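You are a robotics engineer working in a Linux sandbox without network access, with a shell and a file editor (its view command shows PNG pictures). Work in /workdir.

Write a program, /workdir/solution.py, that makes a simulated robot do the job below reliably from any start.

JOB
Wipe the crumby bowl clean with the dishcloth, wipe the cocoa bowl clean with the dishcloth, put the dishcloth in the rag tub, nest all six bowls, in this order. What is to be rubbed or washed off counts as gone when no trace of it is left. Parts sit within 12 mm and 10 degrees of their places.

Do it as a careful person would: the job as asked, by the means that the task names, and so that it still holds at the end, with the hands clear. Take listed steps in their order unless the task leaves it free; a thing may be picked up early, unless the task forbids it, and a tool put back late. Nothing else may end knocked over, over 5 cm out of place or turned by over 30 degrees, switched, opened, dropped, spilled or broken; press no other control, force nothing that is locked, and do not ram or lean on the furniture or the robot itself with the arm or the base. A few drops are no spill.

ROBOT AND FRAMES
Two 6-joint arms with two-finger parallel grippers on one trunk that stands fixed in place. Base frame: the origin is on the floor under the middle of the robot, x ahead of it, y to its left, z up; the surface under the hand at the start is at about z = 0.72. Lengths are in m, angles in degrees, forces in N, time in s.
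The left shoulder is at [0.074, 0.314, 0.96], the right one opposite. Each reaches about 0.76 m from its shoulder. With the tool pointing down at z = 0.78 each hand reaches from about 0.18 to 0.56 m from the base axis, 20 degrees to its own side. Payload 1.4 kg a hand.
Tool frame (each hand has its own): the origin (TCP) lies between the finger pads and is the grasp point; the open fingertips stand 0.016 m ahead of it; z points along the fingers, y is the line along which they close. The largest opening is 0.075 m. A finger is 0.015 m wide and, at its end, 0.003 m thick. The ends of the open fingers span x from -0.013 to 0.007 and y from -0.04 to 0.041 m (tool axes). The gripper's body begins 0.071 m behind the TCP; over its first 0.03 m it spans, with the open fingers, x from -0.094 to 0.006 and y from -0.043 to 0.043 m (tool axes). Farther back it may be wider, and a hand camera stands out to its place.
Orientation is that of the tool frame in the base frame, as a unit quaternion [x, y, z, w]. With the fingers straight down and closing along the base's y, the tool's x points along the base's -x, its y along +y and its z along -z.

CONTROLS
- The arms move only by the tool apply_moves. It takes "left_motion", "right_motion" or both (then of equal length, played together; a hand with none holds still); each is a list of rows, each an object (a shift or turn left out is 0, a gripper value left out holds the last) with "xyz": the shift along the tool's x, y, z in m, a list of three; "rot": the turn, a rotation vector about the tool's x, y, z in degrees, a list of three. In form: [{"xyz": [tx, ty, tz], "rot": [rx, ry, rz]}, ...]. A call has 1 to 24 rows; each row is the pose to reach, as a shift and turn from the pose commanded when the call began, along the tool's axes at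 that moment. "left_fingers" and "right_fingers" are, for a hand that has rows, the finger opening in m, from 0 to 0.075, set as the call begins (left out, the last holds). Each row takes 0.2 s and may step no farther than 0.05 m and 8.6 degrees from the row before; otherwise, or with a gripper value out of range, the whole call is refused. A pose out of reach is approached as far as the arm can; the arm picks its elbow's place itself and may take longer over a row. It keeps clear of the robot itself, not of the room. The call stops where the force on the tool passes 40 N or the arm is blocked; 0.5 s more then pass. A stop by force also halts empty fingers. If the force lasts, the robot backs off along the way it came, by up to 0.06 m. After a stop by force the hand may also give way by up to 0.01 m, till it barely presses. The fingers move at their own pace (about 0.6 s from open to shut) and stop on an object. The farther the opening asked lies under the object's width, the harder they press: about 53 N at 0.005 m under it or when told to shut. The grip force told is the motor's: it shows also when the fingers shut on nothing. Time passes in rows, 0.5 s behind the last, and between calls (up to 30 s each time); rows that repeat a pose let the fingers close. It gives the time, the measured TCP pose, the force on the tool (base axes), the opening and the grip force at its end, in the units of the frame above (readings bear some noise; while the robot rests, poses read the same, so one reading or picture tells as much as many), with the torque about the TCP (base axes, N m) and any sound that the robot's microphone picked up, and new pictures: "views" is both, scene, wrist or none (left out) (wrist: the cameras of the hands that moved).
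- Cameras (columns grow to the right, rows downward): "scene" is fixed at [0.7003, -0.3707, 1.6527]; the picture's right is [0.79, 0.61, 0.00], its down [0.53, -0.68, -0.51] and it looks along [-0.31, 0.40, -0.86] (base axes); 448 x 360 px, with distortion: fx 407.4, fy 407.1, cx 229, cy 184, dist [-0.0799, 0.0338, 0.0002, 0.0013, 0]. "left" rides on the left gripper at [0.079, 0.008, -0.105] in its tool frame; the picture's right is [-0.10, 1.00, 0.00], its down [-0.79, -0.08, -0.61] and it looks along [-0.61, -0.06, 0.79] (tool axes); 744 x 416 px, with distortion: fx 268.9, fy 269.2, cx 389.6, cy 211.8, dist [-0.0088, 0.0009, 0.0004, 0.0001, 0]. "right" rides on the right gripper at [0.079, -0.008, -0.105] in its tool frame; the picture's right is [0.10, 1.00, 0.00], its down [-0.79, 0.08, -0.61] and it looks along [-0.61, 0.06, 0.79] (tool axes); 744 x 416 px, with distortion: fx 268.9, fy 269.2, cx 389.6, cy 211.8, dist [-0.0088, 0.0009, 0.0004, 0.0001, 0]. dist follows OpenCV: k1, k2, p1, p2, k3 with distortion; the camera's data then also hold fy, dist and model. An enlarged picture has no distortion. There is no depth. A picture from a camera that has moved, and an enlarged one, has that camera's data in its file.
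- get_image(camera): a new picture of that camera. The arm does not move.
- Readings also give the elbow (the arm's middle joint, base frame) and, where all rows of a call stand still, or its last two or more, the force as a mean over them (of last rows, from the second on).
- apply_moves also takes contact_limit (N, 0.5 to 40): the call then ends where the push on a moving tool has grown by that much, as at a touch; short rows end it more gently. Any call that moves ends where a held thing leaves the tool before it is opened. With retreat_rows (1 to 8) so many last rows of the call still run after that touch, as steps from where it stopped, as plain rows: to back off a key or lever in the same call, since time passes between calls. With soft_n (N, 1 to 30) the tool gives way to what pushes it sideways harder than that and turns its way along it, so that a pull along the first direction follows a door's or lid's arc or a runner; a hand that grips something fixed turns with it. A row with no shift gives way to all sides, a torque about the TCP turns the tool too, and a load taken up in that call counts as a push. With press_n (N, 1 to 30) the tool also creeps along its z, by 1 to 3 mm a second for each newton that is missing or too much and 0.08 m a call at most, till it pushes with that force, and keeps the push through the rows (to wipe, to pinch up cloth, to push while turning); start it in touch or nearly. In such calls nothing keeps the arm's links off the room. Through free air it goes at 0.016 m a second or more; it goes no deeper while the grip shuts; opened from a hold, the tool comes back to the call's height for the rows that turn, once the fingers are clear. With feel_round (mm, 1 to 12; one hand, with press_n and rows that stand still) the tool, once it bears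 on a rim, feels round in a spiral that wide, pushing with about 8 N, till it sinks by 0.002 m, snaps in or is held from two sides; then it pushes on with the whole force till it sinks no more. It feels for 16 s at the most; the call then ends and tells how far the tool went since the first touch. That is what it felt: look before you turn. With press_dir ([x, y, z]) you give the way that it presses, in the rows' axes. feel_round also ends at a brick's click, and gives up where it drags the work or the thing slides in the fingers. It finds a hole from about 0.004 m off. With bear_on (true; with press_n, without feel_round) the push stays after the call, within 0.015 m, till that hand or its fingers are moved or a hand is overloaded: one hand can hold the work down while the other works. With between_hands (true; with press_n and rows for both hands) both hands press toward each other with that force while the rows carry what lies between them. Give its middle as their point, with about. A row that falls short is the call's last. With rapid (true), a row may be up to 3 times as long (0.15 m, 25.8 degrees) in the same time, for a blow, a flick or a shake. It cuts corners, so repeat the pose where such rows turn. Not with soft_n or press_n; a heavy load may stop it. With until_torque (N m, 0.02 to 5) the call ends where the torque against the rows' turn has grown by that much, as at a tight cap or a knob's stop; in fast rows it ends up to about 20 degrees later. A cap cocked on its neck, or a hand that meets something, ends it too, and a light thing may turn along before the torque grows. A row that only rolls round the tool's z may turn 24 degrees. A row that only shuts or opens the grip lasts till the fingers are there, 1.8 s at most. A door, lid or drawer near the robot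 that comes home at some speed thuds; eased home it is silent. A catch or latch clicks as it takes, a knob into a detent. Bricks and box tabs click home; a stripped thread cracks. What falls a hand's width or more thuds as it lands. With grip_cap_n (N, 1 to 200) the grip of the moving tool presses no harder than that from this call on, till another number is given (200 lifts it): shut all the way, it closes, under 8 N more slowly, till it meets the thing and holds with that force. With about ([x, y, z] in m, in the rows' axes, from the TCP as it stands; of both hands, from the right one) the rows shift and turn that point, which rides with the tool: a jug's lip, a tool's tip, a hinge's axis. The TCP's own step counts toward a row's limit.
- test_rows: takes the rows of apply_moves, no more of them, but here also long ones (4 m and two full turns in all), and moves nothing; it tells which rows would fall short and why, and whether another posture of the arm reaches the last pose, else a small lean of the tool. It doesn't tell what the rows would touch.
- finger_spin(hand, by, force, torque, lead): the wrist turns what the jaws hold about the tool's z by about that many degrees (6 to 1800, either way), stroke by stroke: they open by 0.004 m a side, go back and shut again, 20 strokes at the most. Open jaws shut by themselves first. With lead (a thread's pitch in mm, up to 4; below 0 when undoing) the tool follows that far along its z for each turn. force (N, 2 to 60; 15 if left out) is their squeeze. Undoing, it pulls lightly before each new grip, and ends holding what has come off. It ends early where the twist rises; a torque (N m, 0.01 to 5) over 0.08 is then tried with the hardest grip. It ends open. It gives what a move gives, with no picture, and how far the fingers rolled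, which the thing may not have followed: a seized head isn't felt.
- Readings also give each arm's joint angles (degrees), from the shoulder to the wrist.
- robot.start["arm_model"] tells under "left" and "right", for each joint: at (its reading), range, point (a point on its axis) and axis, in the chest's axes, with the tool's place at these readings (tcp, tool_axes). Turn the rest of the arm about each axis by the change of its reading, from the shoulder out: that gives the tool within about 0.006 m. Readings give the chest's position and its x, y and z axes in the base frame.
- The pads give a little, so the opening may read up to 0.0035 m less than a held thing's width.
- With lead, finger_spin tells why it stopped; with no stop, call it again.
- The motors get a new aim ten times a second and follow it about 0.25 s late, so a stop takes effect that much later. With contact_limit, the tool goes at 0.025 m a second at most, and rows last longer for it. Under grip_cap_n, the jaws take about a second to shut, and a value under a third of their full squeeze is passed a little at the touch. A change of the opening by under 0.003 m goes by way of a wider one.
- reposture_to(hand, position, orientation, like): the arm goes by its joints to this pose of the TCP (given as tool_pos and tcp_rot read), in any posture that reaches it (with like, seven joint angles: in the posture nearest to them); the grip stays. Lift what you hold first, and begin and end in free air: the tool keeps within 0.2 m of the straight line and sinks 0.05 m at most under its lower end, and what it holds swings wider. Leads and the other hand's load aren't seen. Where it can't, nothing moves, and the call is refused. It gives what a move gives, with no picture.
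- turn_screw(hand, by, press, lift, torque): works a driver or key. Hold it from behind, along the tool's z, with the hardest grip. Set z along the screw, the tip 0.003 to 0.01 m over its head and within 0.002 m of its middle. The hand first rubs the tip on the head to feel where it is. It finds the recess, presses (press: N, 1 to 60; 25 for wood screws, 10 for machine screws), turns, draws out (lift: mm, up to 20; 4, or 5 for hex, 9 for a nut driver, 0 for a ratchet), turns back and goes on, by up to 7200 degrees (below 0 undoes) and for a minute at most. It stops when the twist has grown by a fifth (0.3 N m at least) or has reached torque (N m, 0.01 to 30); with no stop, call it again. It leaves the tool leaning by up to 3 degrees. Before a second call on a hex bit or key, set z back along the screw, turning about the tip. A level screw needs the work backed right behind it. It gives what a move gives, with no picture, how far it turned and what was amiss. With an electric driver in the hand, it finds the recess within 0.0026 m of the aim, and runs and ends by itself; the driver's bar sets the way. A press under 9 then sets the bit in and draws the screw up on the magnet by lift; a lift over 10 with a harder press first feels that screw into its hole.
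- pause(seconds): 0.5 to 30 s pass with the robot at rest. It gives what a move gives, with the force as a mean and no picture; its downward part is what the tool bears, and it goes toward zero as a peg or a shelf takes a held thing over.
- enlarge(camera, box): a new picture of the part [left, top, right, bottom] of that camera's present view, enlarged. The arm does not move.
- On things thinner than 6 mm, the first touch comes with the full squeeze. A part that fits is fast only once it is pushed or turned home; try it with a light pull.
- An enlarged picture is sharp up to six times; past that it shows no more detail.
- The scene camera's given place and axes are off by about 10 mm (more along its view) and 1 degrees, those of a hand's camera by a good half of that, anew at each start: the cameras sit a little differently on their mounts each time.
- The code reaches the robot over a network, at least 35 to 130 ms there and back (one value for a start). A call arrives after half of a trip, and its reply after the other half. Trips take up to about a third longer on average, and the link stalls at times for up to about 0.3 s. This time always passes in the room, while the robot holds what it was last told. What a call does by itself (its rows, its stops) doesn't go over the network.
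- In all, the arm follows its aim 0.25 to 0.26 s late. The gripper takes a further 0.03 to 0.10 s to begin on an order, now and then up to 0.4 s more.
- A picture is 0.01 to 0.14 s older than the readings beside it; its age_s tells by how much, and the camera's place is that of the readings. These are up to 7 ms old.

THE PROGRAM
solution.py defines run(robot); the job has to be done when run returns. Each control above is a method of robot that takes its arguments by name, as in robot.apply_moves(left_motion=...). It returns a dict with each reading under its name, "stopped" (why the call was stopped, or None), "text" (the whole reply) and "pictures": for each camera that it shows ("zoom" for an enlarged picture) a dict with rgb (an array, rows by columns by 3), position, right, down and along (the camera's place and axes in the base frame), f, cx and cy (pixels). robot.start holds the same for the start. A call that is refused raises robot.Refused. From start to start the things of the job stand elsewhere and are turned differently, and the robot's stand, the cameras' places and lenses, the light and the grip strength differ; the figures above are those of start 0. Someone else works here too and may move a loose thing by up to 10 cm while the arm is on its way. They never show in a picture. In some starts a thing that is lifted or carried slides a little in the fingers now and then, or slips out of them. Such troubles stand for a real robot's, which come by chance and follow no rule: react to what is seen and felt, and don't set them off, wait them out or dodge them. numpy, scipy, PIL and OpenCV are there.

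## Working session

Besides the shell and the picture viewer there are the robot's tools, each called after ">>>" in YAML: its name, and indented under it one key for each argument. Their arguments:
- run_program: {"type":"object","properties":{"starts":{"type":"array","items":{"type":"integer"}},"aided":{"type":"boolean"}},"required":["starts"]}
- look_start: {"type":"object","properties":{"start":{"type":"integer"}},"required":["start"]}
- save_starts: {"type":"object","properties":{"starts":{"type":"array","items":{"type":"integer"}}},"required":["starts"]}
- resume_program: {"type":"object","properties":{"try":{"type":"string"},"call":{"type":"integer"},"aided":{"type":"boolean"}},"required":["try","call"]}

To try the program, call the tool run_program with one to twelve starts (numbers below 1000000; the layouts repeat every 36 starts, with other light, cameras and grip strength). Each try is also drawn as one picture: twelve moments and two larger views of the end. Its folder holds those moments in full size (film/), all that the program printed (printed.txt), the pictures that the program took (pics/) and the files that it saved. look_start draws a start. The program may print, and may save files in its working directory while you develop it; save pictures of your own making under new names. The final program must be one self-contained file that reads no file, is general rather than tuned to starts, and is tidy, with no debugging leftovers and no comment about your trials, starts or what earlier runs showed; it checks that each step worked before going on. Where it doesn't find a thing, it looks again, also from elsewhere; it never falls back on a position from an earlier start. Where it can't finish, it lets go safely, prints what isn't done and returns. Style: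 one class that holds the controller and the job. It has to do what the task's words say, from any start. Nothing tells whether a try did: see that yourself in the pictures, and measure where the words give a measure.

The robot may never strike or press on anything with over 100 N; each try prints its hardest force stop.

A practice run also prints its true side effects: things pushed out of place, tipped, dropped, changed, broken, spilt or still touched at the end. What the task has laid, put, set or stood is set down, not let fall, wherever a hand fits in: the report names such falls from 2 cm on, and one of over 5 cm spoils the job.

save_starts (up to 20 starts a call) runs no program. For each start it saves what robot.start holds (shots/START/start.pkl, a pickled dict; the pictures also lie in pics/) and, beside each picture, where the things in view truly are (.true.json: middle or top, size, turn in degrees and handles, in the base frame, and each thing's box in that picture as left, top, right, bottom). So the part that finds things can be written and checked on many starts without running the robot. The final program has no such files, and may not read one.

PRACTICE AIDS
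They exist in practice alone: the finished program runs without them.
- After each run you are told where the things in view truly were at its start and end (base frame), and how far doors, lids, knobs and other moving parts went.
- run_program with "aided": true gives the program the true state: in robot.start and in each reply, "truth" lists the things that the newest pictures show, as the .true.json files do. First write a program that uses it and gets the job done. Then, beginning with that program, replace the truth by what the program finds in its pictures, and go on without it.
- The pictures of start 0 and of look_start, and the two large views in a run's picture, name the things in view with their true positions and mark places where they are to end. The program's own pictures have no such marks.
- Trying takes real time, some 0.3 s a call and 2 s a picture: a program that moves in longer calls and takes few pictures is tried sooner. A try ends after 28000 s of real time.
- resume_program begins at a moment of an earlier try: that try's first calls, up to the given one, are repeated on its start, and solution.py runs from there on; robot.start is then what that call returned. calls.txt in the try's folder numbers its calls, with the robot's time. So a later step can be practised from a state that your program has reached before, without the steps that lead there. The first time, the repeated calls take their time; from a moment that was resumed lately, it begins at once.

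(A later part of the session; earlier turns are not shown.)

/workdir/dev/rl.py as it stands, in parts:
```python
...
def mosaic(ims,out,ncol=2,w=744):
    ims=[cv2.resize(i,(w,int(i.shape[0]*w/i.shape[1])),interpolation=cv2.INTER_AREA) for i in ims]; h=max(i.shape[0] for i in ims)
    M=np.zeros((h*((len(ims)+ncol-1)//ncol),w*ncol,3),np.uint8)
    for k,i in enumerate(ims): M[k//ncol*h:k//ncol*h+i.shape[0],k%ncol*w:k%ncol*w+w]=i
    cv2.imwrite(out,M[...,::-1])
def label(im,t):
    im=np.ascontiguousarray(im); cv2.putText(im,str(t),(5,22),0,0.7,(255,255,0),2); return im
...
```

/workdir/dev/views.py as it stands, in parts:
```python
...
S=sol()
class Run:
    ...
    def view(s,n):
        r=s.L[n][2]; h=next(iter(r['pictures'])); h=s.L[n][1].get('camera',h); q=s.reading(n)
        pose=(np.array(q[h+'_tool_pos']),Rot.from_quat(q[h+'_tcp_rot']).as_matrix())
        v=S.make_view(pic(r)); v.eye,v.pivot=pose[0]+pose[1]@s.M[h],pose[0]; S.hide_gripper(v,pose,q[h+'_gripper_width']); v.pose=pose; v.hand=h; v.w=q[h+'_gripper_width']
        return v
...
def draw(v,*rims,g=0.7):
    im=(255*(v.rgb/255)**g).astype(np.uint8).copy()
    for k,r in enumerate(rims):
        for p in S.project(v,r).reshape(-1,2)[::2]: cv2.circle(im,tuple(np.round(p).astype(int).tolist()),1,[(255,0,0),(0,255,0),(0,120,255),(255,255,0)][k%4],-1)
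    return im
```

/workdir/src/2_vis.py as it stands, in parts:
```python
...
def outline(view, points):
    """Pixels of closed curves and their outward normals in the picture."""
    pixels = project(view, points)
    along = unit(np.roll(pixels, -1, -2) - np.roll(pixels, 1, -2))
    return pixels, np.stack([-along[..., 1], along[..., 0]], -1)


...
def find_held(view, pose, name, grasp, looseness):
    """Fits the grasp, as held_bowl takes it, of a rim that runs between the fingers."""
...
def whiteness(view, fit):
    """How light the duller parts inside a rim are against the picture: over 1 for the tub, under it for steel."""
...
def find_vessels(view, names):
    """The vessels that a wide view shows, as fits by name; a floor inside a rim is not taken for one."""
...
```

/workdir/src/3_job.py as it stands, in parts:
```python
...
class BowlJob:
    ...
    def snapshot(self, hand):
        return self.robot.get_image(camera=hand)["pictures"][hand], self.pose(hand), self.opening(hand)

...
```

>>> run_program:
  starts: [2,23,17,0,5,10,1,3]
  aided: true

```text
start 2: the program ran to its end; ended at 151 s after 95 calls; force stops 0; side effects: none; picture: runs/010_start2/film.png
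truly, at the start (base frame, m): dishcloth middle [0.415, -0.398, 0.725]; crumby bowl middle [0.563, -0.01, 0.75], turned -90.0 degrees; cocoa bowl middle [0.421, -0.231, 0.747], turned -93.0 degrees; rag tub top [0.736, -0.295, 0.724], turned -72.0 degrees; prep bowl middle [0.445, 0.186, 0.745], turned -93.0 degrees; prep bowl middle [0.8, 0.214, 0.743], turned -128.0 degrees; prep bowl middle [0.442, 0.38, 0.74], turned -35.0 degrees; prep bowl middle [0.379, 0.024, 0.738], turned -81.0 degrees
truly, at the end (base frame, m): dishcloth middle [0.415, -0.398, 0.725]; crumby bowl middle [0.563, -0.01, 0.75], turned -90.0 degrees; cocoa bowl middle [0.423, -0.231, 0.747], turned -90.0 degrees; rag tub top [0.736, -0.295, 0.724], turned -72.0 degrees; prep bowl middle [0.45, 0.185, 0.745], turned -90.0 degrees; prep bowl middle [0.8, 0.214, 0.743], turned -128.0 degrees; prep bowl middle [0.442, 0.38, 0.74], turned -35.0 degrees; prep bowl middle [0.379, 0.024, 0.738], turned -81.0 degrees
STOP the medium prep bowl is out of reach

start 23: the program ran to its end; ended at 105 s after 83 calls; force stops 0; side effects: none; picture: runs/010_start23/film.png
truly, at the start (base frame, m): dishcloth middle [0.265, -0.298, 0.725]; crumby bowl middle [0.413, 0.09, 0.75], turned -90.0 degrees; cocoa bowl middle [0.282, -0.11, 0.747], turned -90.0 degrees; prep bowl middle [0.255, 0.286, 0.745], turned -94.0 degrees; prep bowl middle [0.535, 0.41, 0.743], turned 154.0 degrees; prep bowl middle [0.265, 0.464, 0.74], turned 103.0 degrees; prep bowl middle [0.221, 0.111, 0.738], turned -112.0 degrees; rag tub middle [0.522, -0.224, 0.758], turned -105.0 degrees; empty tray trolley middle [0.45, 0.92, 0.937], turned 0.0 degrees
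truly, at the end (base frame, m): dishcloth middle [0.265, -0.298, 0.725]; crumby bowl middle [0.413, 0.09, 0.75], turned -90.0 degrees; cocoa bowl middle [0.349, -0.124, 0.747], turned -90.0 degrees; prep bowl middle [0.252, 0.283, 0.745], turned -95.0 degrees; prep bowl middle [0.536, 0.413, 0.743], turned 146.0 degrees; prep bowl middle [0.265, 0.464, 0.74], turned 103.0 degrees; prep bowl middle [0.221, 0.111, 0.738], turned -112.0 degrees; rag tub middle [0.522, -0.224, 0.758], turned -105.0 degrees; pastry box lid flap middle [0.37, -0.591, 0.721], turned to 0.0 degrees (shut 90.0, open 0.0)
truly, parts that move: pastry box lid flap turns from 90 (shut) to 0 (open) degrees: 0 at the start, 0 to 0 on the way, 0 at the end

start 17: the program ran to its end; ended at 130 s after 103 calls; force stops 0; side effects: none; picture: runs/010_start17/film.png
truly, at the start (base frame, m): dishcloth middle [0.265, -0.448, 0.725]; crumby bowl middle [0.413, -0.06, 0.75], turned -90.0 degrees; cocoa bowl middle [0.282, -0.26, 0.747], turned -90.0 degrees; rag tub top [0.493, -0.35, 0.724], turned -115.0 degrees; prep bowl middle [0.269, 0.149, 0.745], turned -93.0 degrees; prep bowl middle [0.549, 0.166, 0.743], turned -78.0 degrees; prep bowl middle [0.344, 0.335, 0.74], turned 71.0 degrees; prep bowl middle [0.23, -0.071, 0.738], turned -113.0 degrees; rag tub middle [0.493, -0.35, 0.758], turned -115.0 degrees
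truly, at the end (base frame, m): dishcloth middle [0.265, -0.448, 0.725]; crumby bowl middle [0.413, -0.06, 0.75], turned -90.0 degrees; cocoa bowl middle [0.291, -0.263, 0.747], turned -97.0 degrees; rag tub top [0.493, -0.35, 0.724], turned -115.0 degrees; prep bowl middle [0.267, 0.147, 0.745], turned -87.0 degrees; prep bowl middle [0.558, 0.165, 0.743], turned -69.0 degrees; prep bowl middle [0.344, 0.335, 0.74], turned 71.0 degrees; prep bowl middle [0.23, -0.071, 0.738], turned -113.0 degrees; rag tub middle [0.493, -0.35, 0.758], turned -115.0 degrees

start 0: the program ran to its end; ended at 124 s after 104 calls; force stops 0; side effects: none; picture: runs/010_start0/film.png
truly, at the start (base frame, m): dishcloth middle [0.315, -0.248, 0.725]; crumby bowl middle [0.463, 0.14, 0.75], turned -90.0 degrees; cocoa bowl middle [0.32, -0.067, 0.747], turned -93.0 degrees; rag tub top [0.597, -0.177, 0.724], turned -101.0 degrees; prep bowl middle [0.33, 0.384, 0.745], turned -85.0 degrees; prep bowl middle [0.529, 0.393, 0.743], turned -55.0 degrees; prep bowl middle [0.281, 0.559, 0.74], turned 157.0 degrees; prep bowl middle [0.293, 0.167, 0.738], turned -86.0 degrees; rag tub middle [0.597, -0.177, 0.758], turned -101.0 degrees
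truly, at the end (base frame, m): dishcloth middle [0.315, -0.248, 0.725]; crumby bowl middle [0.463, 0.14, 0.75], turned -90.0 degrees; cocoa bowl middle [0.327, -0.061, 0.747], turned -103.0 degrees; rag tub top [0.597, -0.177, 0.724], turned -101.0 degrees; prep bowl middle [0.333, 0.384, 0.745], turned -89.0 degrees; prep bowl middle [0.538, 0.398, 0.743], turned -39.0 degrees; prep bowl middle [0.281, 0.559, 0.74], turned 157.0 degrees; prep bowl middle [0.293, 0.167, 0.738], turned -86.0 degrees; pastry box lid flap middle [0.42, -0.541, 0.721], turned to 0.0 degrees (shut 90.0, open 0.0); pastry box left lid wing middle [0.329, -0.634, 0.721], turned to 0.0 degrees (shut 90.0, open 0.0)
truly, parts that move: pastry box lid flap turns from 90 (shut) to 0 (open) degrees: 0 at the start, 0 to 0 on the way, 0 at the end; pastry box left lid wing turns from 90 (shut) to 0 (open) degrees: 0 at the start, 0 to 0 on the way, 0 at the end

start 5: the program ran to its end; ended at 173 s after 132 calls; force stops 0; side effects: none; picture: runs/010_start5/film.png
truly, at the start (base frame, m): dishcloth middle [0.315, -0.298, 0.725]; crumby bowl middle [0.463, 0.09, 0.75], turned -90.0 degrees; cocoa bowl middle [0.332, -0.11, 0.747], turned -90.0 degrees; rag tub top [0.532, -0.199, 0.724], turned -105.0 degrees; prep bowl middle [0.318, 0.326, 0.745], turned -74.0 degrees; prep bowl middle [0.515, 0.347, 0.743], turned 177.0 degrees; prep bowl middle [0.37, 0.507, 0.74], turned -101.0 degrees; prep bowl middle [0.294, 0.092, 0.738], turned -90.0 degrees; rag tub middle [0.532, -0.199, 0.758], turned -105.0 degrees
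truly, at the end (base frame, m): dishcloth middle [0.315, -0.298, 0.725]; crumby bowl middle [0.463, 0.09, 0.75], turned -90.0 degrees; cocoa bowl middle [0.343, -0.104, 0.747], turned -95.0 degrees; prep bowl middle [0.319, 0.328, 0.745], turned -78.0 degrees; prep bowl middle [0.519, 0.352, 0.743], turned -170.0 degrees; prep bowl middle [0.37, 0.507, 0.74], turned -101.0 degrees; prep bowl middle [0.294, 0.092, 0.738], turned -90.0 degrees; rag tub middle [0.532, -0.199, 0.758], turned -105.0 degrees; pastry box lid flap middle [0.42, -0.591, 0.721], turned to 0.0 degrees (shut 90.0, open 0.0)
truly, parts that move: pastry box lid flap turns from 90 (shut) to 0 (open) degrees: 0 at the start, 0 to 0 on the way, 0 at the end

start 10: the program ran to its end; ended at 145 s after 98 calls; force stops 0; side effects: none; picture: runs/010_start10/film.png
truly, at the start (base frame, m): dishcloth middle [0.265, -0.348, 0.725]; crumby bowl middle [0.413, 0.04, 0.75], turned -90.0 degrees; cocoa bowl middle [0.275, -0.171, 0.747], turned -91.0 degrees; rag tub top [0.488, -0.174, 0.724], turned -92.0 degrees; prep bowl middle [0.245, 0.251, 0.745], turned -91.0 degrees; prep bowl middle [0.539, 0.369, 0.743], turned -71.0 degrees; prep bowl middle [0.277, 0.472, 0.74], turned -134.0 degrees; prep bowl middle [0.207, 0.041, 0.738], turned -85.0 degrees; rag tub middle [0.488, -0.174, 0.758], turned -92.0 degrees
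truly, at the end (base frame, m): dishcloth middle [0.265, -0.348, 0.725]; crumby bowl middle [0.413, 0.04, 0.75], turned -90.0 degrees; cocoa bowl middle [0.282, -0.174, 0.747], turned -95.0 degrees; rag tub top [0.488, -0.174, 0.724], turned -92.0 degrees; prep bowl middle [0.249, 0.253, 0.745], turned -87.0 degrees; prep bowl middle [0.539, 0.369, 0.743], turned -71.0 degrees; prep bowl middle [0.277, 0.472, 0.74], turned -134.0 degrees; prep bowl middle [0.207, 0.041, 0.738], turned -85.0 degrees; rag tub middle [0.488, -0.174, 0.758], turned -92.0 degrees
truly, parts that move: pastry box lid flap turns from 90 (shut) to 0 (open) degrees: 0 at the start, 0 to 0 on the way, 0 at the end

start 1: the program ran to its end; ended at 160 s after 119 calls; force stops 0; side effects: none; picture: runs/010_start1/film.png
truly, at the start (base frame, m): dishcloth middle [0.415, -0.398, 0.725]; crumby bowl middle [0.563, -0.01, 0.75], turned -90.0 degrees; cocoa bowl middle [0.423, -0.229, 0.747], turned -86.0 degrees; rag tub top [0.745, -0.249, 0.724], turned -127.0 degrees; prep bowl middle [0.398, 0.196, 0.745], turned -93.0 degrees; prep bowl middle [0.603, 0.244, 0.743], turned 166.0 degrees; prep bowl middle [0.388, 0.411, 0.74], turned 35.0 degrees; prep bowl middle [0.367, -0.025, 0.738], turned -70.0 degrees
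truly, at the end (base frame, m): dishcloth middle [0.415, -0.398, 0.725]; crumby bowl middle [0.563, -0.01, 0.75], turned -90.0 degrees; cocoa bowl middle [0.427, -0.227, 0.747], turned -74.0 degrees; rag tub top [0.745, -0.249, 0.724], turned -127.0 degrees; prep bowl middle [0.4, 0.196, 0.745], turned -97.0 degrees; prep bowl middle [0.61, 0.241, 0.743], turned 173.0 degrees; prep bowl middle [0.388, 0.411, 0.74], turned 35.0 degrees; prep bowl middle [0.367, -0.025, 0.738], turned -70.0 degrees

start 3: the program ran to its end; ended at 185 s after 97 calls; force stops 0; side effects: none; picture: runs/010_start3/film.png
truly, at the start (base frame, m): dishcloth middle [0.365, -0.398, 0.725]; crumby bowl middle [0.513, -0.01, 0.75], turned -90.0 degrees; cocoa bowl middle [0.367, -0.231, 0.747], turned -87.0 degrees; rag tub top [0.645, -0.308, 0.724], turned -117.0 degrees; prep bowl middle [0.38, 0.186, 0.745], turned -91.0 degrees; prep bowl middle [0.56, 0.25, 0.743], turned 97.0 degrees; prep bowl middle [0.35, 0.376, 0.74], turned -39.0 degrees; prep bowl middle [0.337, 0.002, 0.738], turned -89.0 degrees; rag tub middle [0.645, -0.308, 0.758], turned -117.0 degrees
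truly, at the end (base frame, m): dishcloth middle [0.365, -0.398, 0.725]; crumby bowl middle [0.513, -0.01, 0.75], turned -90.0 degrees; cocoa bowl middle [0.371, -0.222, 0.747], turned -92.0 degrees; rag tub top [0.645, -0.308, 0.724], turned -117.0 degrees; prep bowl middle [0.38, 0.186, 0.745], turned -91.0 degrees; prep bowl middle [0.565, 0.251, 0.743], turned 102.0 degrees; prep bowl middle [0.35, 0.376, 0.74], turned -39.0 degrees; prep bowl middle [0.337, 0.002, 0.738], turned -89.0 degrees
truly, parts that move: pastry box lid flap turns from 90 (shut) to 0 (open) degrees: 0 at the start, 0 to 0 on the way, 0 at the end
```

```bash
cd /workdir; for s in 2 23 17 0 5 10 1 3; do echo "== $s"; grep "sight_held\|!!\|plan_grip\|SOUND\|-> None $" runs/010_start$s/dbg.txt | grep -v "let_go\|put_aside" | sed 's/ prep bowl//; s/^[0-9]*-//; s/ sight_held [a-z]* -> //; s/, /,/g' | awk '/plan_grip/{printf "\n%s\n",$0;next}{printf "%s | ",$0}' | sed 's/ t[0-9]*True//g; s/ F[0-9.]*//g' | cut -c1-520; echo; done
```

```text
== 2

28 t72 plan_grip cocoa bowl -> (right,2.356,1,0.646) 
39 p[-2.6,0.1,-12.5] a[-28.2,2.6] w0.0065 | 41 p[-8.7,0.8,-7.0] a[-31.0,5.1] w0.0058 | 43 p[-8.2,-0.4,-6.9] a[-31.3,5.1] w0.0056 | 45 p[-9.0,-0.4,-5.5] a[-31.1,4.9] w0.0056 | 47 p[-8.5,0.4,-6.1] a[-30.8,4.8] w0.0056 | 49 p[-8.2,-0.7,-6.6] a[-31.4,5.0] w0.0056 | 51 p[-7.2,-0.5,-7.5] a[-31.5,5.3] w0.0056 | 53 p[-7.9,-0.8,-6.0] a[-31.3,4.9] w0.0056 | 55 p[-8.0,-0.9,-5.9] a[-31.4,4.8] w0.0056 | 
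61 t114 plan_grip large -> (left,2.356,1,0.611) 
72 p[-5.0,0.0,-13.1] a[-30.0,3.4] w0.0051 | 74 p[-7.5,0.1,-17.0] a[-30.7,1.2] w0.0051 | 76 p[-7.7,-0.8,-8.1] a[-29.6,4.6] w0.005 | 78 p[-6.8,-0.0,-7.0] a[-29.0,4.1] w0.005 | 80 p[-8.0,0.2,-8.1] a[-29.3,4.6] w0.005 | 82 p[-7.7,0.0,-9.2] a[-29.7,4.9] w0.005 | 84 p[-8.9,-0.2,-4.5] a[-28.5,4.9] w0.005 | 86 p[-9.0,-0.0,-5.5] a[-28.7,4.7] w0.005 | 88 p[-7.4,0.3,-7.9] a[-29.3,4.9] w0.005 | 

== 23

10 t19 plan_grip cocoa bowl -> (right,4.974,-1,0.646) 
15 t33 sight cocoa bowl -> None  | 16 t35 pick_bowl cocoa bowl -> None  | 
16 t35 plan_grip cocoa bowl -> (right,4.974,-1,0.646) 
19 t38 pick_bowl cocoa bowl -> None  | 
19 t38 plan_grip large -> (left,1.047,1,0.611) 
29 p[-8.5,0.1,-8.2] a[-30.4,3.6] w0.0071 | 31 p[-8.6,-0.7,-7.0] a[-30.4,3.3] w0.0071 | 33 p[-8.9,-0.3,-7.3] a[-30.4,3.4] w0.0071 | 35 p[-8.4,-0.3,-8.0] a[-30.5,3.3] w0.0068 | 37 p[-8.9,1.1,-9.4] a[-30.5,3.8] w0.0068 | 39 p[-8.7,0.0,-8.6] a[-28.5,4.8] w0.007 | 41 p[-8.6,-0.1,-8.8] a[-30.0,5.2] w0.0069 | 43 p[-7.9,0.4,-7.1] a[-30.1,4.3] w0.006 | 45 p[-7.8,0.8,-8.3] a[-30.3,4.4] w0.0056 | 
50 t70 plan_grip medium -> (left,3.142,-1,0.489) 
59 p[-4.4,0.8,-8.3] a[25.1,2.7] w0.0067 | 61 p[-6.7,0.6,-7.2] a[25.0,3.0] w0.0067 | 63 p[-9.3,-1.1,-9.1] a[25.2,9.0] w0.0063 | 65 p[-8.2,-0.3,-10.2] a[25.9,8.5] w0.0063 | 67 p[-9.7,-0.6,-7.5] a[25.0,8.5] w0.0063 | 69 p[-9.0,-0.5,-8.1] a[25.1,8.9] w0.0063 | 71 p[-8.1,-0.3,-10.5] a[26.4,8.3] w0.0063 | 73 p[-8.9,-0.8,-9.6] a[25.4,9.1] w0.0063 | 75 p[-9.7,-0.3,-7.9] a[25.3,8.5] w0.0063 | 

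== 17

10 t18 plan_grip cocoa bowl -> (right,4.974,-1,0.646) 
19 p[-3.8,-0.3,-3.3] a[26.7,-0.3] w0.0044 | 21 p[-7.0,0.3,-15.4] a[29.0,3.1] w0.0044 | 23 p[-10.2,0.2,-10.4] a[28.6,1.5] w0.0044 | 25 p[-3.8,-0.8,-3.8] a[26.5,-0.1] w0.0044 | 27 p[-6.9,0.4,-7.5] a[28.0,0.5] w0.0044 | 29 p[-4.7,-0.6,-2.7] a[26.4,0.0] w0.0044 | 31 p[-7.9,0.5,-10.7] a[28.0,3.4] w0.0044 | 33 p[-8.2,0.4,-11.9] a[28.9,1.2] w0.0044 | 35 p[-4.0,-0.3,-4.1] a[26.7,-0.3] w0.0044 | 
41 t60 plan_grip large -> (left,0.785,1,0.611) 
51 p[-8.6,0.2,-6.1] a[-30.0,3.7] w0.0059 | 53 p[-8.6,0.1,-6.1] a[-30.1,3.7] w0.0059 | 55 p[-8.5,0.1,-5.7] a[-30.0,3.6] w0.0059 | 57 p[-8.6,0.4,-6.5] a[-30.0,3.8] w0.0059 | 59 p[-8.3,-0.8,-5.0] a[-30.0,3.4] w0.0059 | 61 p[-8.2,0.1,-6.5] a[-30.0,4.0] w0.0059 | 63 p[-8.4,0.2,-5.7] a[-29.8,4.0] w0.0059 | 65 p[-8.7,0.6,-6.6] a[-29.9,4.1] w0.0059 | 67 p[-8.6,0.2,-6.5] a[-29.9,4.0] w0.0059 | 
72 t94 plan_grip medium -> (left,1.833,1,0.489) 
82 t105False p[-4.0,0.0,-6.0] a[-28.0,0.0] w0.0061 | 86 t111 pick_bowl medium -> None  | 
86 t111 plan_grip medium -> (left,1.833,1,0.489) 
96 t120False p[-4.0,0.0,-6.0] a[-28.0,0.0] w0.0067 | 103 t130 pick_bowl medium -> None  | 

== 0

10 t18 plan_grip cocoa bowl -> (right,4.712,-1,0.646) 
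21 p[-7.4,-0.2,-31.6] a[29.0,-2.8] w0.0069 | 23 p[-5.5,0.3,-22.8] a[28.9,3.9] w0.0069 | 25 p[-7.5,-0.2,-17.1] a[25.6,8.0] w0.0069 | 27 p[-4.8,-0.7,-28.0] a[28.6,6.6] w0.0069 | 29 p[-4.0,-0.7,-29.5] a[29.1,6.6] w0.0069 | 31 p[-4.4,0.1,-21.4] a[27.2,7.4] w0.0069 | 33 p[-6.8,0.0,-17.1] a[27.5,3.0] w0.0069 | 35 p[-3.0,0.2,-21.1] a[26.9,7.5] w0.0069 | 37 p[-4.2,-0.1,-20.1] a[27.4,6.8] w0.0069 | 
43 t60 plan_grip large -> (left,4.974,-1,0.611) 
53 p[-8.6,0.4,-5.6] a[28.6,2.7] w0.007 | 55 p[-8.4,0.6,-5.9] a[28.7,2.6] w0.007 | 57 p[-8.0,0.7,-6.0] a[28.9,2.7] w0.007 | 59 p[-8.4,0.4,-7.1] a[29.2,2.8] w0.007 | 61 p[-8.6,0.3,-5.7] a[28.7,2.8] w0.007 | 63 p[-8.5,0.5,-5.0] a[28.6,2.8] w0.007 | 65 p[-8.6,0.3,-6.5] a[28.9,2.8] w0.007 | 67 p[-9.5,-0.8,-7.6] a[28.8,3.5] w0.007 | 69 p[-8.6,0.8,-6.8] a[29.4,3.0] w0.007 | 
75 t93 plan_grip medium -> (left,2.356,1,0.489) 
84 t102False p[-4.0,0.0,-6.0] a[-28.0,0.0] w0.0067 | 88 t108 pick_bowl medium -> None  | 
88 t108 plan_grip medium -> (left,2.356,1,0.489) 
97 p[-8.0,-0.5,-16.4] a[-24.0,1.4] w0.0071 | 99 t117False p[-8.0,-0.5,-16.4] a[-24.0,1.4] w0.0071 | 

== 5

19 t46 plan_grip cocoa bowl -> (right,4.712,-1,0.646) 
29 p[-7.5,0.4,-12.8] a[29.4,1.6] w0.0067 | 31 p[-3.5,0.4,-19.3] a[30.4,2.5] w0.0066 | 33 p[-3.6,0.5,-28.4] a[32.7,2.4] w0.0066 | 35 p[-4.3,0.6,-26.2] a[32.0,4.1] w0.0067 | 37 p[-2.9,-0.3,-19.8] a[30.5,2.4] w0.0066 | 39 p[-4.4,0.7,-13.3] a[29.1,3.4] w0.0067 | 41 p[-6.0,-0.3,-18.8] a[30.3,2.7] w0.0066 | 43 p[-6.8,0.5,-20.4] a[31.0,2.7] w0.0066 | 45 p[-3.5,0.0,-19.4] a[30.7,2.4] w0.0067 | 
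50 t87 plan_grip large -> (left,4.451,-1,0.611) 
61 p[-7.4,-0.4,-5.1] a[29.1,4.4] w0.0051 | 63 p[-7.7,-0.2,-6.0] a[29.4,4.5] w0.0051 | 65 p[-8.0,-0.5,-6.4] a[29.4,4.9] w0.0051 | 67 p[-7.8,-0.2,-6.1] a[29.2,4.8] w0.0051 | 69 p[-7.5,0.0,-5.6] a[29.3,4.4] w0.0051 | 71 p[-7.9,-0.2,-5.7] a[29.1,4.7] w0.0051 | 73 p[-7.5,-0.2,-6.0] a[29.2,4.6] w0.0051 | 75 p[-8.5,-0.4,-4.1] a[28.9,4.5] w0.0051 | 77 p[-7.2,-0.3,-7.1] a[29.6,4.7] w0.0051 | 
83 t122 plan_grip medium -> (left,2.356,1,0.489) 
92 t131False p[-4.0,0.0,-6.0] a[-28.0,0.0] w0.0067 | 99 t140 pick_bowl medium -> None  | 
99 t140 plan_grip medium -> (left,2.356,1,0.489) 
109 p[-9.2,-0.2,-7.2] a[-27.2,2.7] w0.0072 | 111 p[-7.2,-0.5,-14.3] a[-28.8,-0.4] w0.0072 | 113 p[-7.1,-1.2,-5.0] a[-26.9,1.2] w0.0072 | 115 p[-9.2,-1.0,-7.5] a[-27.8,2.5] w0.0072 | 117 p[-7.8,-1.0,-11.2] a[-28.6,3.8] w0.0072 | 119 p[-8.8,-1.1,-8.2] a[-28.1,2.5] w0.0072 | 121 p[-7.6,-0.4,-7.6] a[-27.7,1.9] w0.0072 | 123 p[-9.4,-0.5,-6.0] a[-27.1,2.5] w0.0072 | 125 p[-10.0,0.1,-5.7] a[-26.9,3.0] w0.0072 | 

== 10

19 t48 plan_grip cocoa bowl -> (right,4.974,-1,0.646) 
28 p[-2.4,0.1,-3.1] a[25.6,1.3] w0.0042 | 30 p[-3.4,0.2,-3.2] a[25.5,1.6] w0.0042 | 32 p[-4.2,-0.3,-3.1] a[25.5,2.0] w0.0042 | 34 p[-4.0,-0.5,-2.4] a[25.1,1.7] w0.0042 | 36 p[-6.4,-0.5,0.5] a[24.2,2.0] w0.0042 | 38 p[-3.3,-0.1,-3.3] a[25.6,1.8] w0.0042 | 40 p[-5.3,-0.2,-2.6] a[25.5,2.2] w0.0042 | 42 p[-2.4,-0.1,-3.7] a[25.8,1.7] w0.0042 | 44 p[-3.4,0.1,-3.2] a[25.6,2.3] w0.0042 | 
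52 t94 plan_grip large -> (left,1.047,1,0.611) 
62 p[-11.1,0.3,-12.9] a[-29.6,3.4] w0.0073 | 64 p[-6.3,-1.6,-24.6] a[-32.0,-1.7] w0.0073 | 66 p[-6.3,-1.1,-11.6] a[-29.5,1.8] w0.0073 | 68 p[-8.4,-0.2,-7.7] a[-27.9,1.9] w0.0073 | 70 p[-9.2,-0.1,-7.0] a[-27.7,2.1] w0.0073 | 72 p[-9.6,-0.3,-9.4] a[-25.2,4.2] w0.0071 | 74 p[-7.1,-0.9,-26.7] a[-31.7,0.2] w0.0068 | 76 p[-4.2,-1.3,-10.2] a[-28.7,2.4] w0.0068 | 78 p[-8.6,0.0,-8.5] a[-27.7,3.8] w0.0068 | 
84 t130 plan_grip medium -> (left,2.880,1,0.489) 
90 t138 sight medium -> None  | 91 t139 pick_bowl medium -> None  | 
91 t139 plan_grip medium -> (left,2.880,1,0.489) 
97 t144 sight medium -> None  | 98 t145 pick_bowl medium -> None  | 

== 1

19 t45 plan_grip cocoa bowl -> (right,2.618,1,0.646) 
28 p[-5.3,0.8,-12.2] a[-28.4,-3.8] w0.0058 | 30 p[-9.9,-0.3,-12.5] a[-28.2,-0.2] w0.0048 | 32 p[-5.5,-0.4,-20.4] a[-29.1,1.8] w0.0047 | 34 p[-6.7,-0.5,-15.3] a[-28.8,-0.4] w0.0047 | 36 p[-3.9,0.5,-14.2] a[-28.4,-1.4] w0.0047 | 38 p[-8.7,0.2,-11.2] a[-27.6,-0.6] w0.0047 | 40 p[-8.0,-0.3,-14.1] a[-28.4,-0.5] w0.0047 | 42 p[-7.2,-0.2,-21.2] a[-29.1,2.5] w0.0047 | 44 p[-7.4,-0.3,-15.7] a[-28.9,0.0] w0.0047 | 
50 t86 plan_grip large -> (left,4.189,-1,0.611) 
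61 p[-6.5,0.3,-15.7] a[30.8,5.1] w0.006 | 63 p[-6.2,0.3,-9.2] a[29.4,2.7] w0.006 | 65 p[-8.6,0.4,-8.3] a[29.2,3.6] w0.006 | 67 p[-6.3,0.4,-9.3] a[29.6,3.0] w0.006 | 69 p[-5.4,-0.2,-8.2] a[29.2,2.5] w0.006 | 71 p[-9.2,0.5,-8.5] a[29.4,3.6] w0.006 | 73 p[-8.7,-0.4,-21.1] a[32.1,2.8] w0.006 | 75 p[-8.4,0.5,-10.5] a[30.0,4.0] w0.006 | 77 p[-10.2,-0.1,-9.3] a[29.3,4.3] w0.006 | 
82 t119 plan_grip medium -> (left,2.356,1,0.489) 
91 t129False p[-4.0,0.0,-6.0] a[-28.0,0.0] w0.0065 | 98 t138 pick_bowl medium -> None  | 
98 t138 plan_grip medium -> (left,2.356,1,0.489) 
108 p[-8.5,-0.1,-13.9] a[-25.7,3.3] w0.0065 | 110 p[-7.5,-0.3,-14.8] a[-26.3,3.5] w0.0065 | 112 p[-6.0,-0.6,-17.5] a[-26.4,4.8] w0.0065 | 114 t151False p[-6.0,-0.6,-17.5] a[-26.4,4.8] w0.0065 | 

== 3

37 t105 plan_grip cocoa bowl -> (right,4.712,-1,0.646) 
48 p[-5.4,-0.1,-13.6] a[29.7,4.3] w0.0049 | 50 p[-4.7,0.5,-17.6] a[30.6,5.0] w0.0049 | 52 p[-4.6,0.5,-18.0] a[30.6,4.8] w0.0049 | 54 p[-7.2,0.2,-22.1] a[31.5,5.2] w0.0049 | 56 p[-6.1,0.0,-18.3] a[30.6,5.3] w0.0049 | 58 p[-6.5,0.7,-24.2] a[32.1,4.9] w0.0049 | 60 p[-4.1,-0.3,-16.7] a[30.2,4.6] w0.0049 | 62 p[-4.5,-0.2,-22.6] a[31.6,4.4] w0.0049 | 64 p[-4.4,0.2,-20.6] a[31.1,4.5] w0.0049 | 
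70 t148 plan_grip large -> (right,2.618,1,0.611) 
72 t152 sight large -> None  | 75 t156 relocate right large -> None  | 75 t156 pick_bowl large -> None  | 
75 t156 plan_grip large -> (right,2.880,1,0.611) 
77 t158 sight large -> None  | 80 t162 relocate right large -> None  | 80 t162 pick_bowl large -> None  | 
80 t162 plan_grip medium -> (left,2.356,1,0.489) 
90 p[-9.0,0.2,-10.2] a[-26.1,5.9] w0.0066 | 92 t177False p[-9.0,0.2,-10.2] a[-26.1,5.9] w0.0066 | 
```

```bash
cd /workdir; cat > /tmp/f.py <<'E'
import sys,time; sys.path.insert(0,'dev')
from views import *
ims=[]
for st,n,name,g in ((17,82,S.MEDIUM,-26),(0,84,S.MEDIUM,-26),(0,21,S.COCOA,29),(0,25,S.COCOA,29),(10,90,None,0),(3,72,None,0)):
    R=Run(f'010_start{st}'); v=R.view(n)
    if name:
        f=S.find_held(v,v.pose,name,np.array([-.005,0,-.008,np.radians(g),0.04]),1.0); print(np.round(f.state[:3]*1000,1),np.round(np.degrees(f.state[3:]),1),f.score,f.seen)
        ims.append(label(draw(v,f.rim),(st,n)))
    else: ims.append(label(draw(v),(st,n)))
mosaic(ims,'dev/a.png')
E
OMP_NUM_THREADS=1 python /tmp/f.py; grep -v " move " runs/010_start10/dbg.txt | tail -12; grep -v " move " runs/010_start23/dbg.txt | sed -n 3,12p;  grep -v " move " runs/010_start3/dbg.txt | grep -A9 "plan_grip large"; grep survey runs/010_start3/dbg.txt
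```

```text
[ -9.3  -0.5 -14.6] [-25.   -2.9] 0.5290550184059221 0.64
[ -8.9  -0.2 -15.7] [-22.9   0.7] 0.3786311742856804 0.65
[ -3.8   0.  -18.1] [27.7  3. ] 0.45363165922881266 0.69
[-11.2   0.1 -16.1] [27.4  3.2] 0.6386376237236862 0.68
78-83 t130 set_down left -> None TRUE [0.413, 0.04] 
84-84 t130 plan_grip medium prep bowl -> (left, 2.880, 1, 0.489) 
86-86 t134 sight medium prep bowl -> fit[538.0, 368.9, 759.7] tilt[0.6, 0.2] s0.67 v0.92 err[-1.0, -0.1, -4.3]
88-88 t136 sight medium prep bowl -> fit[539.7, 366.0, 760.5] tilt[0.6, -0.4] s0.57 v0.86 err[0.7, -3.0, -3.5]
90-90 t138 sight medium prep bowl -> None 
84-91 t139 pick_bowl medium prep bowl -> None 
91-91 t139 plan_grip medium prep bowl -> (left, 2.880, 1, 0.489) 
93-93 t140 sight medium prep bowl -> fit[537.8, 368.0, 760.1] tilt[0.5, 0.2] s0.71 v0.94 err[-1.2, -1.0, -3.9]
95-95 t142 sight medium prep bowl -> fit[538.2, 368.7, 761.5] tilt[0.6, -0.9] s0.60 v0.83 err[-0.8, -0.3, -2.5]
97-97 t144 sight medium prep bowl -> None 
91-98 t145 pick_bowl medium prep bowl -> None 
cpu 45
0-10 t19 survey -> True dis[5, -6] tin[-16, 5] coc[-6, -3] lar[-7, -7] rag[-3, 5] cru[-10, 1] med[4, -7] sma[8, -2]
10-10 t19 plan_grip cocoa bowl -> (right, 4.974, -1, 0.646) 
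13-13 t32 sight cocoa bowl -> fit[276.8, -112.0, 764.8] tilt[-0.5, 1.5] s0.84 v0.79 err[-5.2, -2.0, -7.2]
15-15 t33 sight cocoa bowl -> None 
10-16 t35 pick_bowl cocoa bowl -> None 
16-16 t35 plan_grip cocoa bowl -> (right, 4.974, -1, 0.646) 
18-18 t36 sight cocoa bowl -> fit[344.6, -120.9, 765.8] tilt[-0.3, 1.2] s0.77 v0.68 err[-4.4, 3.1, -6.2]
16-19 t38 pick_bowl cocoa bowl -> None 
19-19 t38 plan_grip large prep bowl -> (left, 1.047, 1, 0.611) 
22-22 t43 sight large prep bowl -> fit[250.9, 280.9, 775.3] tilt[2.2, 0.1] s0.87 v0.87 err[-4.1, -5.1, 7.3]
70-70 t148 plan_grip large prep bowl -> (right, 2.618, 1, 0.611) 
72-72 t152 sight large prep bowl -> None 
75-75 t156 sight large prep bowl -> fit[653.1, -295.1, 777.6] tilt[2.9, -0.2] s0.94 v0.84 err[273.1, -481.1, 9.6]
73-75 t156 relocate right large prep bowl -> None 
70-75 t156 pick_bowl large prep bowl -> None 
75-75 t156 plan_grip large prep bowl -> (right, 2.880, 1, 0.611) 
77-77 t158 sight large prep bowl -> None 
80-80 t162 sight large prep bowl -> fit[654.0, -294.3, 776.0] tilt[3.3, 0.0] s0.92 v0.93 err[274.0, -480.3, 8.0]
78-80 t162 relocate right large prep bowl -> None 
75-80 t162 pick_bowl large prep bowl -> None 
80-80 t162 plan_grip medium prep bowl -> (left, 2.356, 1, 0.489) 
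83-83 t168 sight medium prep bowl -> fit[562.7, 252.7, 759.4] tilt[-1.5, 0.6] s0.70 v0.91 err[2.7, 2.7, -4.6]
85-85 t170 sight medium prep bowl -> fit[564.6, 250.7, 759.8] tilt[-0.7, -0.1] s0.61 v0.86 err[4.6, 0.7, -4.2]
87-87 t172 sight medium prep bowl -> fit[564.5, 251.3, 760.9] tilt[-0.4, -0.3] s0.57 v0.82 err[4.5, 1.3, -3.1]
90-90 t175 sight_held left -> True p[-9.0, 0.2, -10.2] a[-26.1, 5.9] w0.0066 F49.5
0-37 t105 survey -> False lar[281, -499] dis[-3, -3] coc[-7, 7] tin[-6, -11] sma[-4, 4] cru[12, 4] med[-4, -2]
```

View /workdir/dev/a.png

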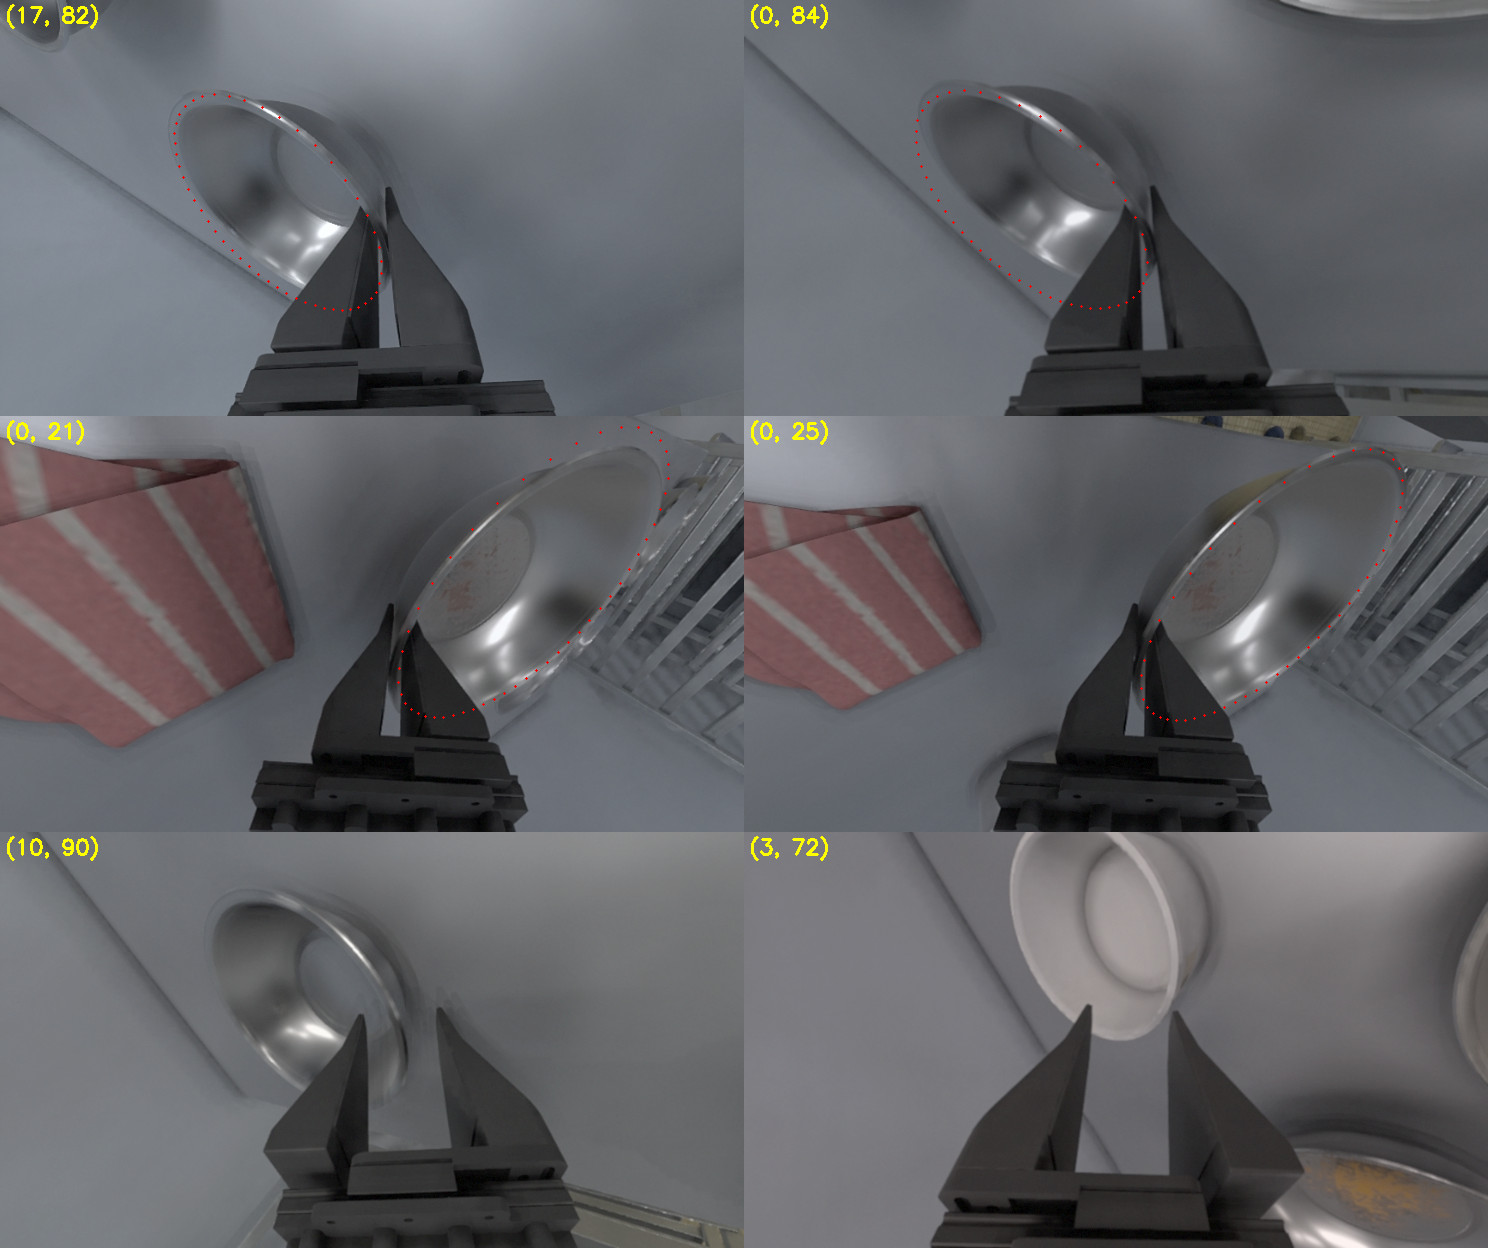

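```bash
cd /workdir; cat > /tmp/f.py <<'E'
import sys,time; sys.path.insert(0,'dev')
from views import *
R=Run('010_start3'); ims=[]
for n,(nm,k,r) in enumerate(R.L[:37]):
    if nm=='get_image':
        v=R.view(n); F=S.find_vessels(v,S.VESSELS); im=draw(v,*[f.rim for f in F.values()])
        for nme,f in F.items(): cv2.putText(im,f'{nme[:4]} {f.score:.2f} w{S.whiteness(v,f):.2f}',tuple((f.outline.mean(0)-[60,0]).astype(int).tolist()),0,0.7,(255,0,0),2)
        ims.append(label(im,n))
mosaic(ims,'dev/a.png',4,400)
E
OMP_NUM_THREADS=1 python /tmp/f.py
```

```text
(no output)
```

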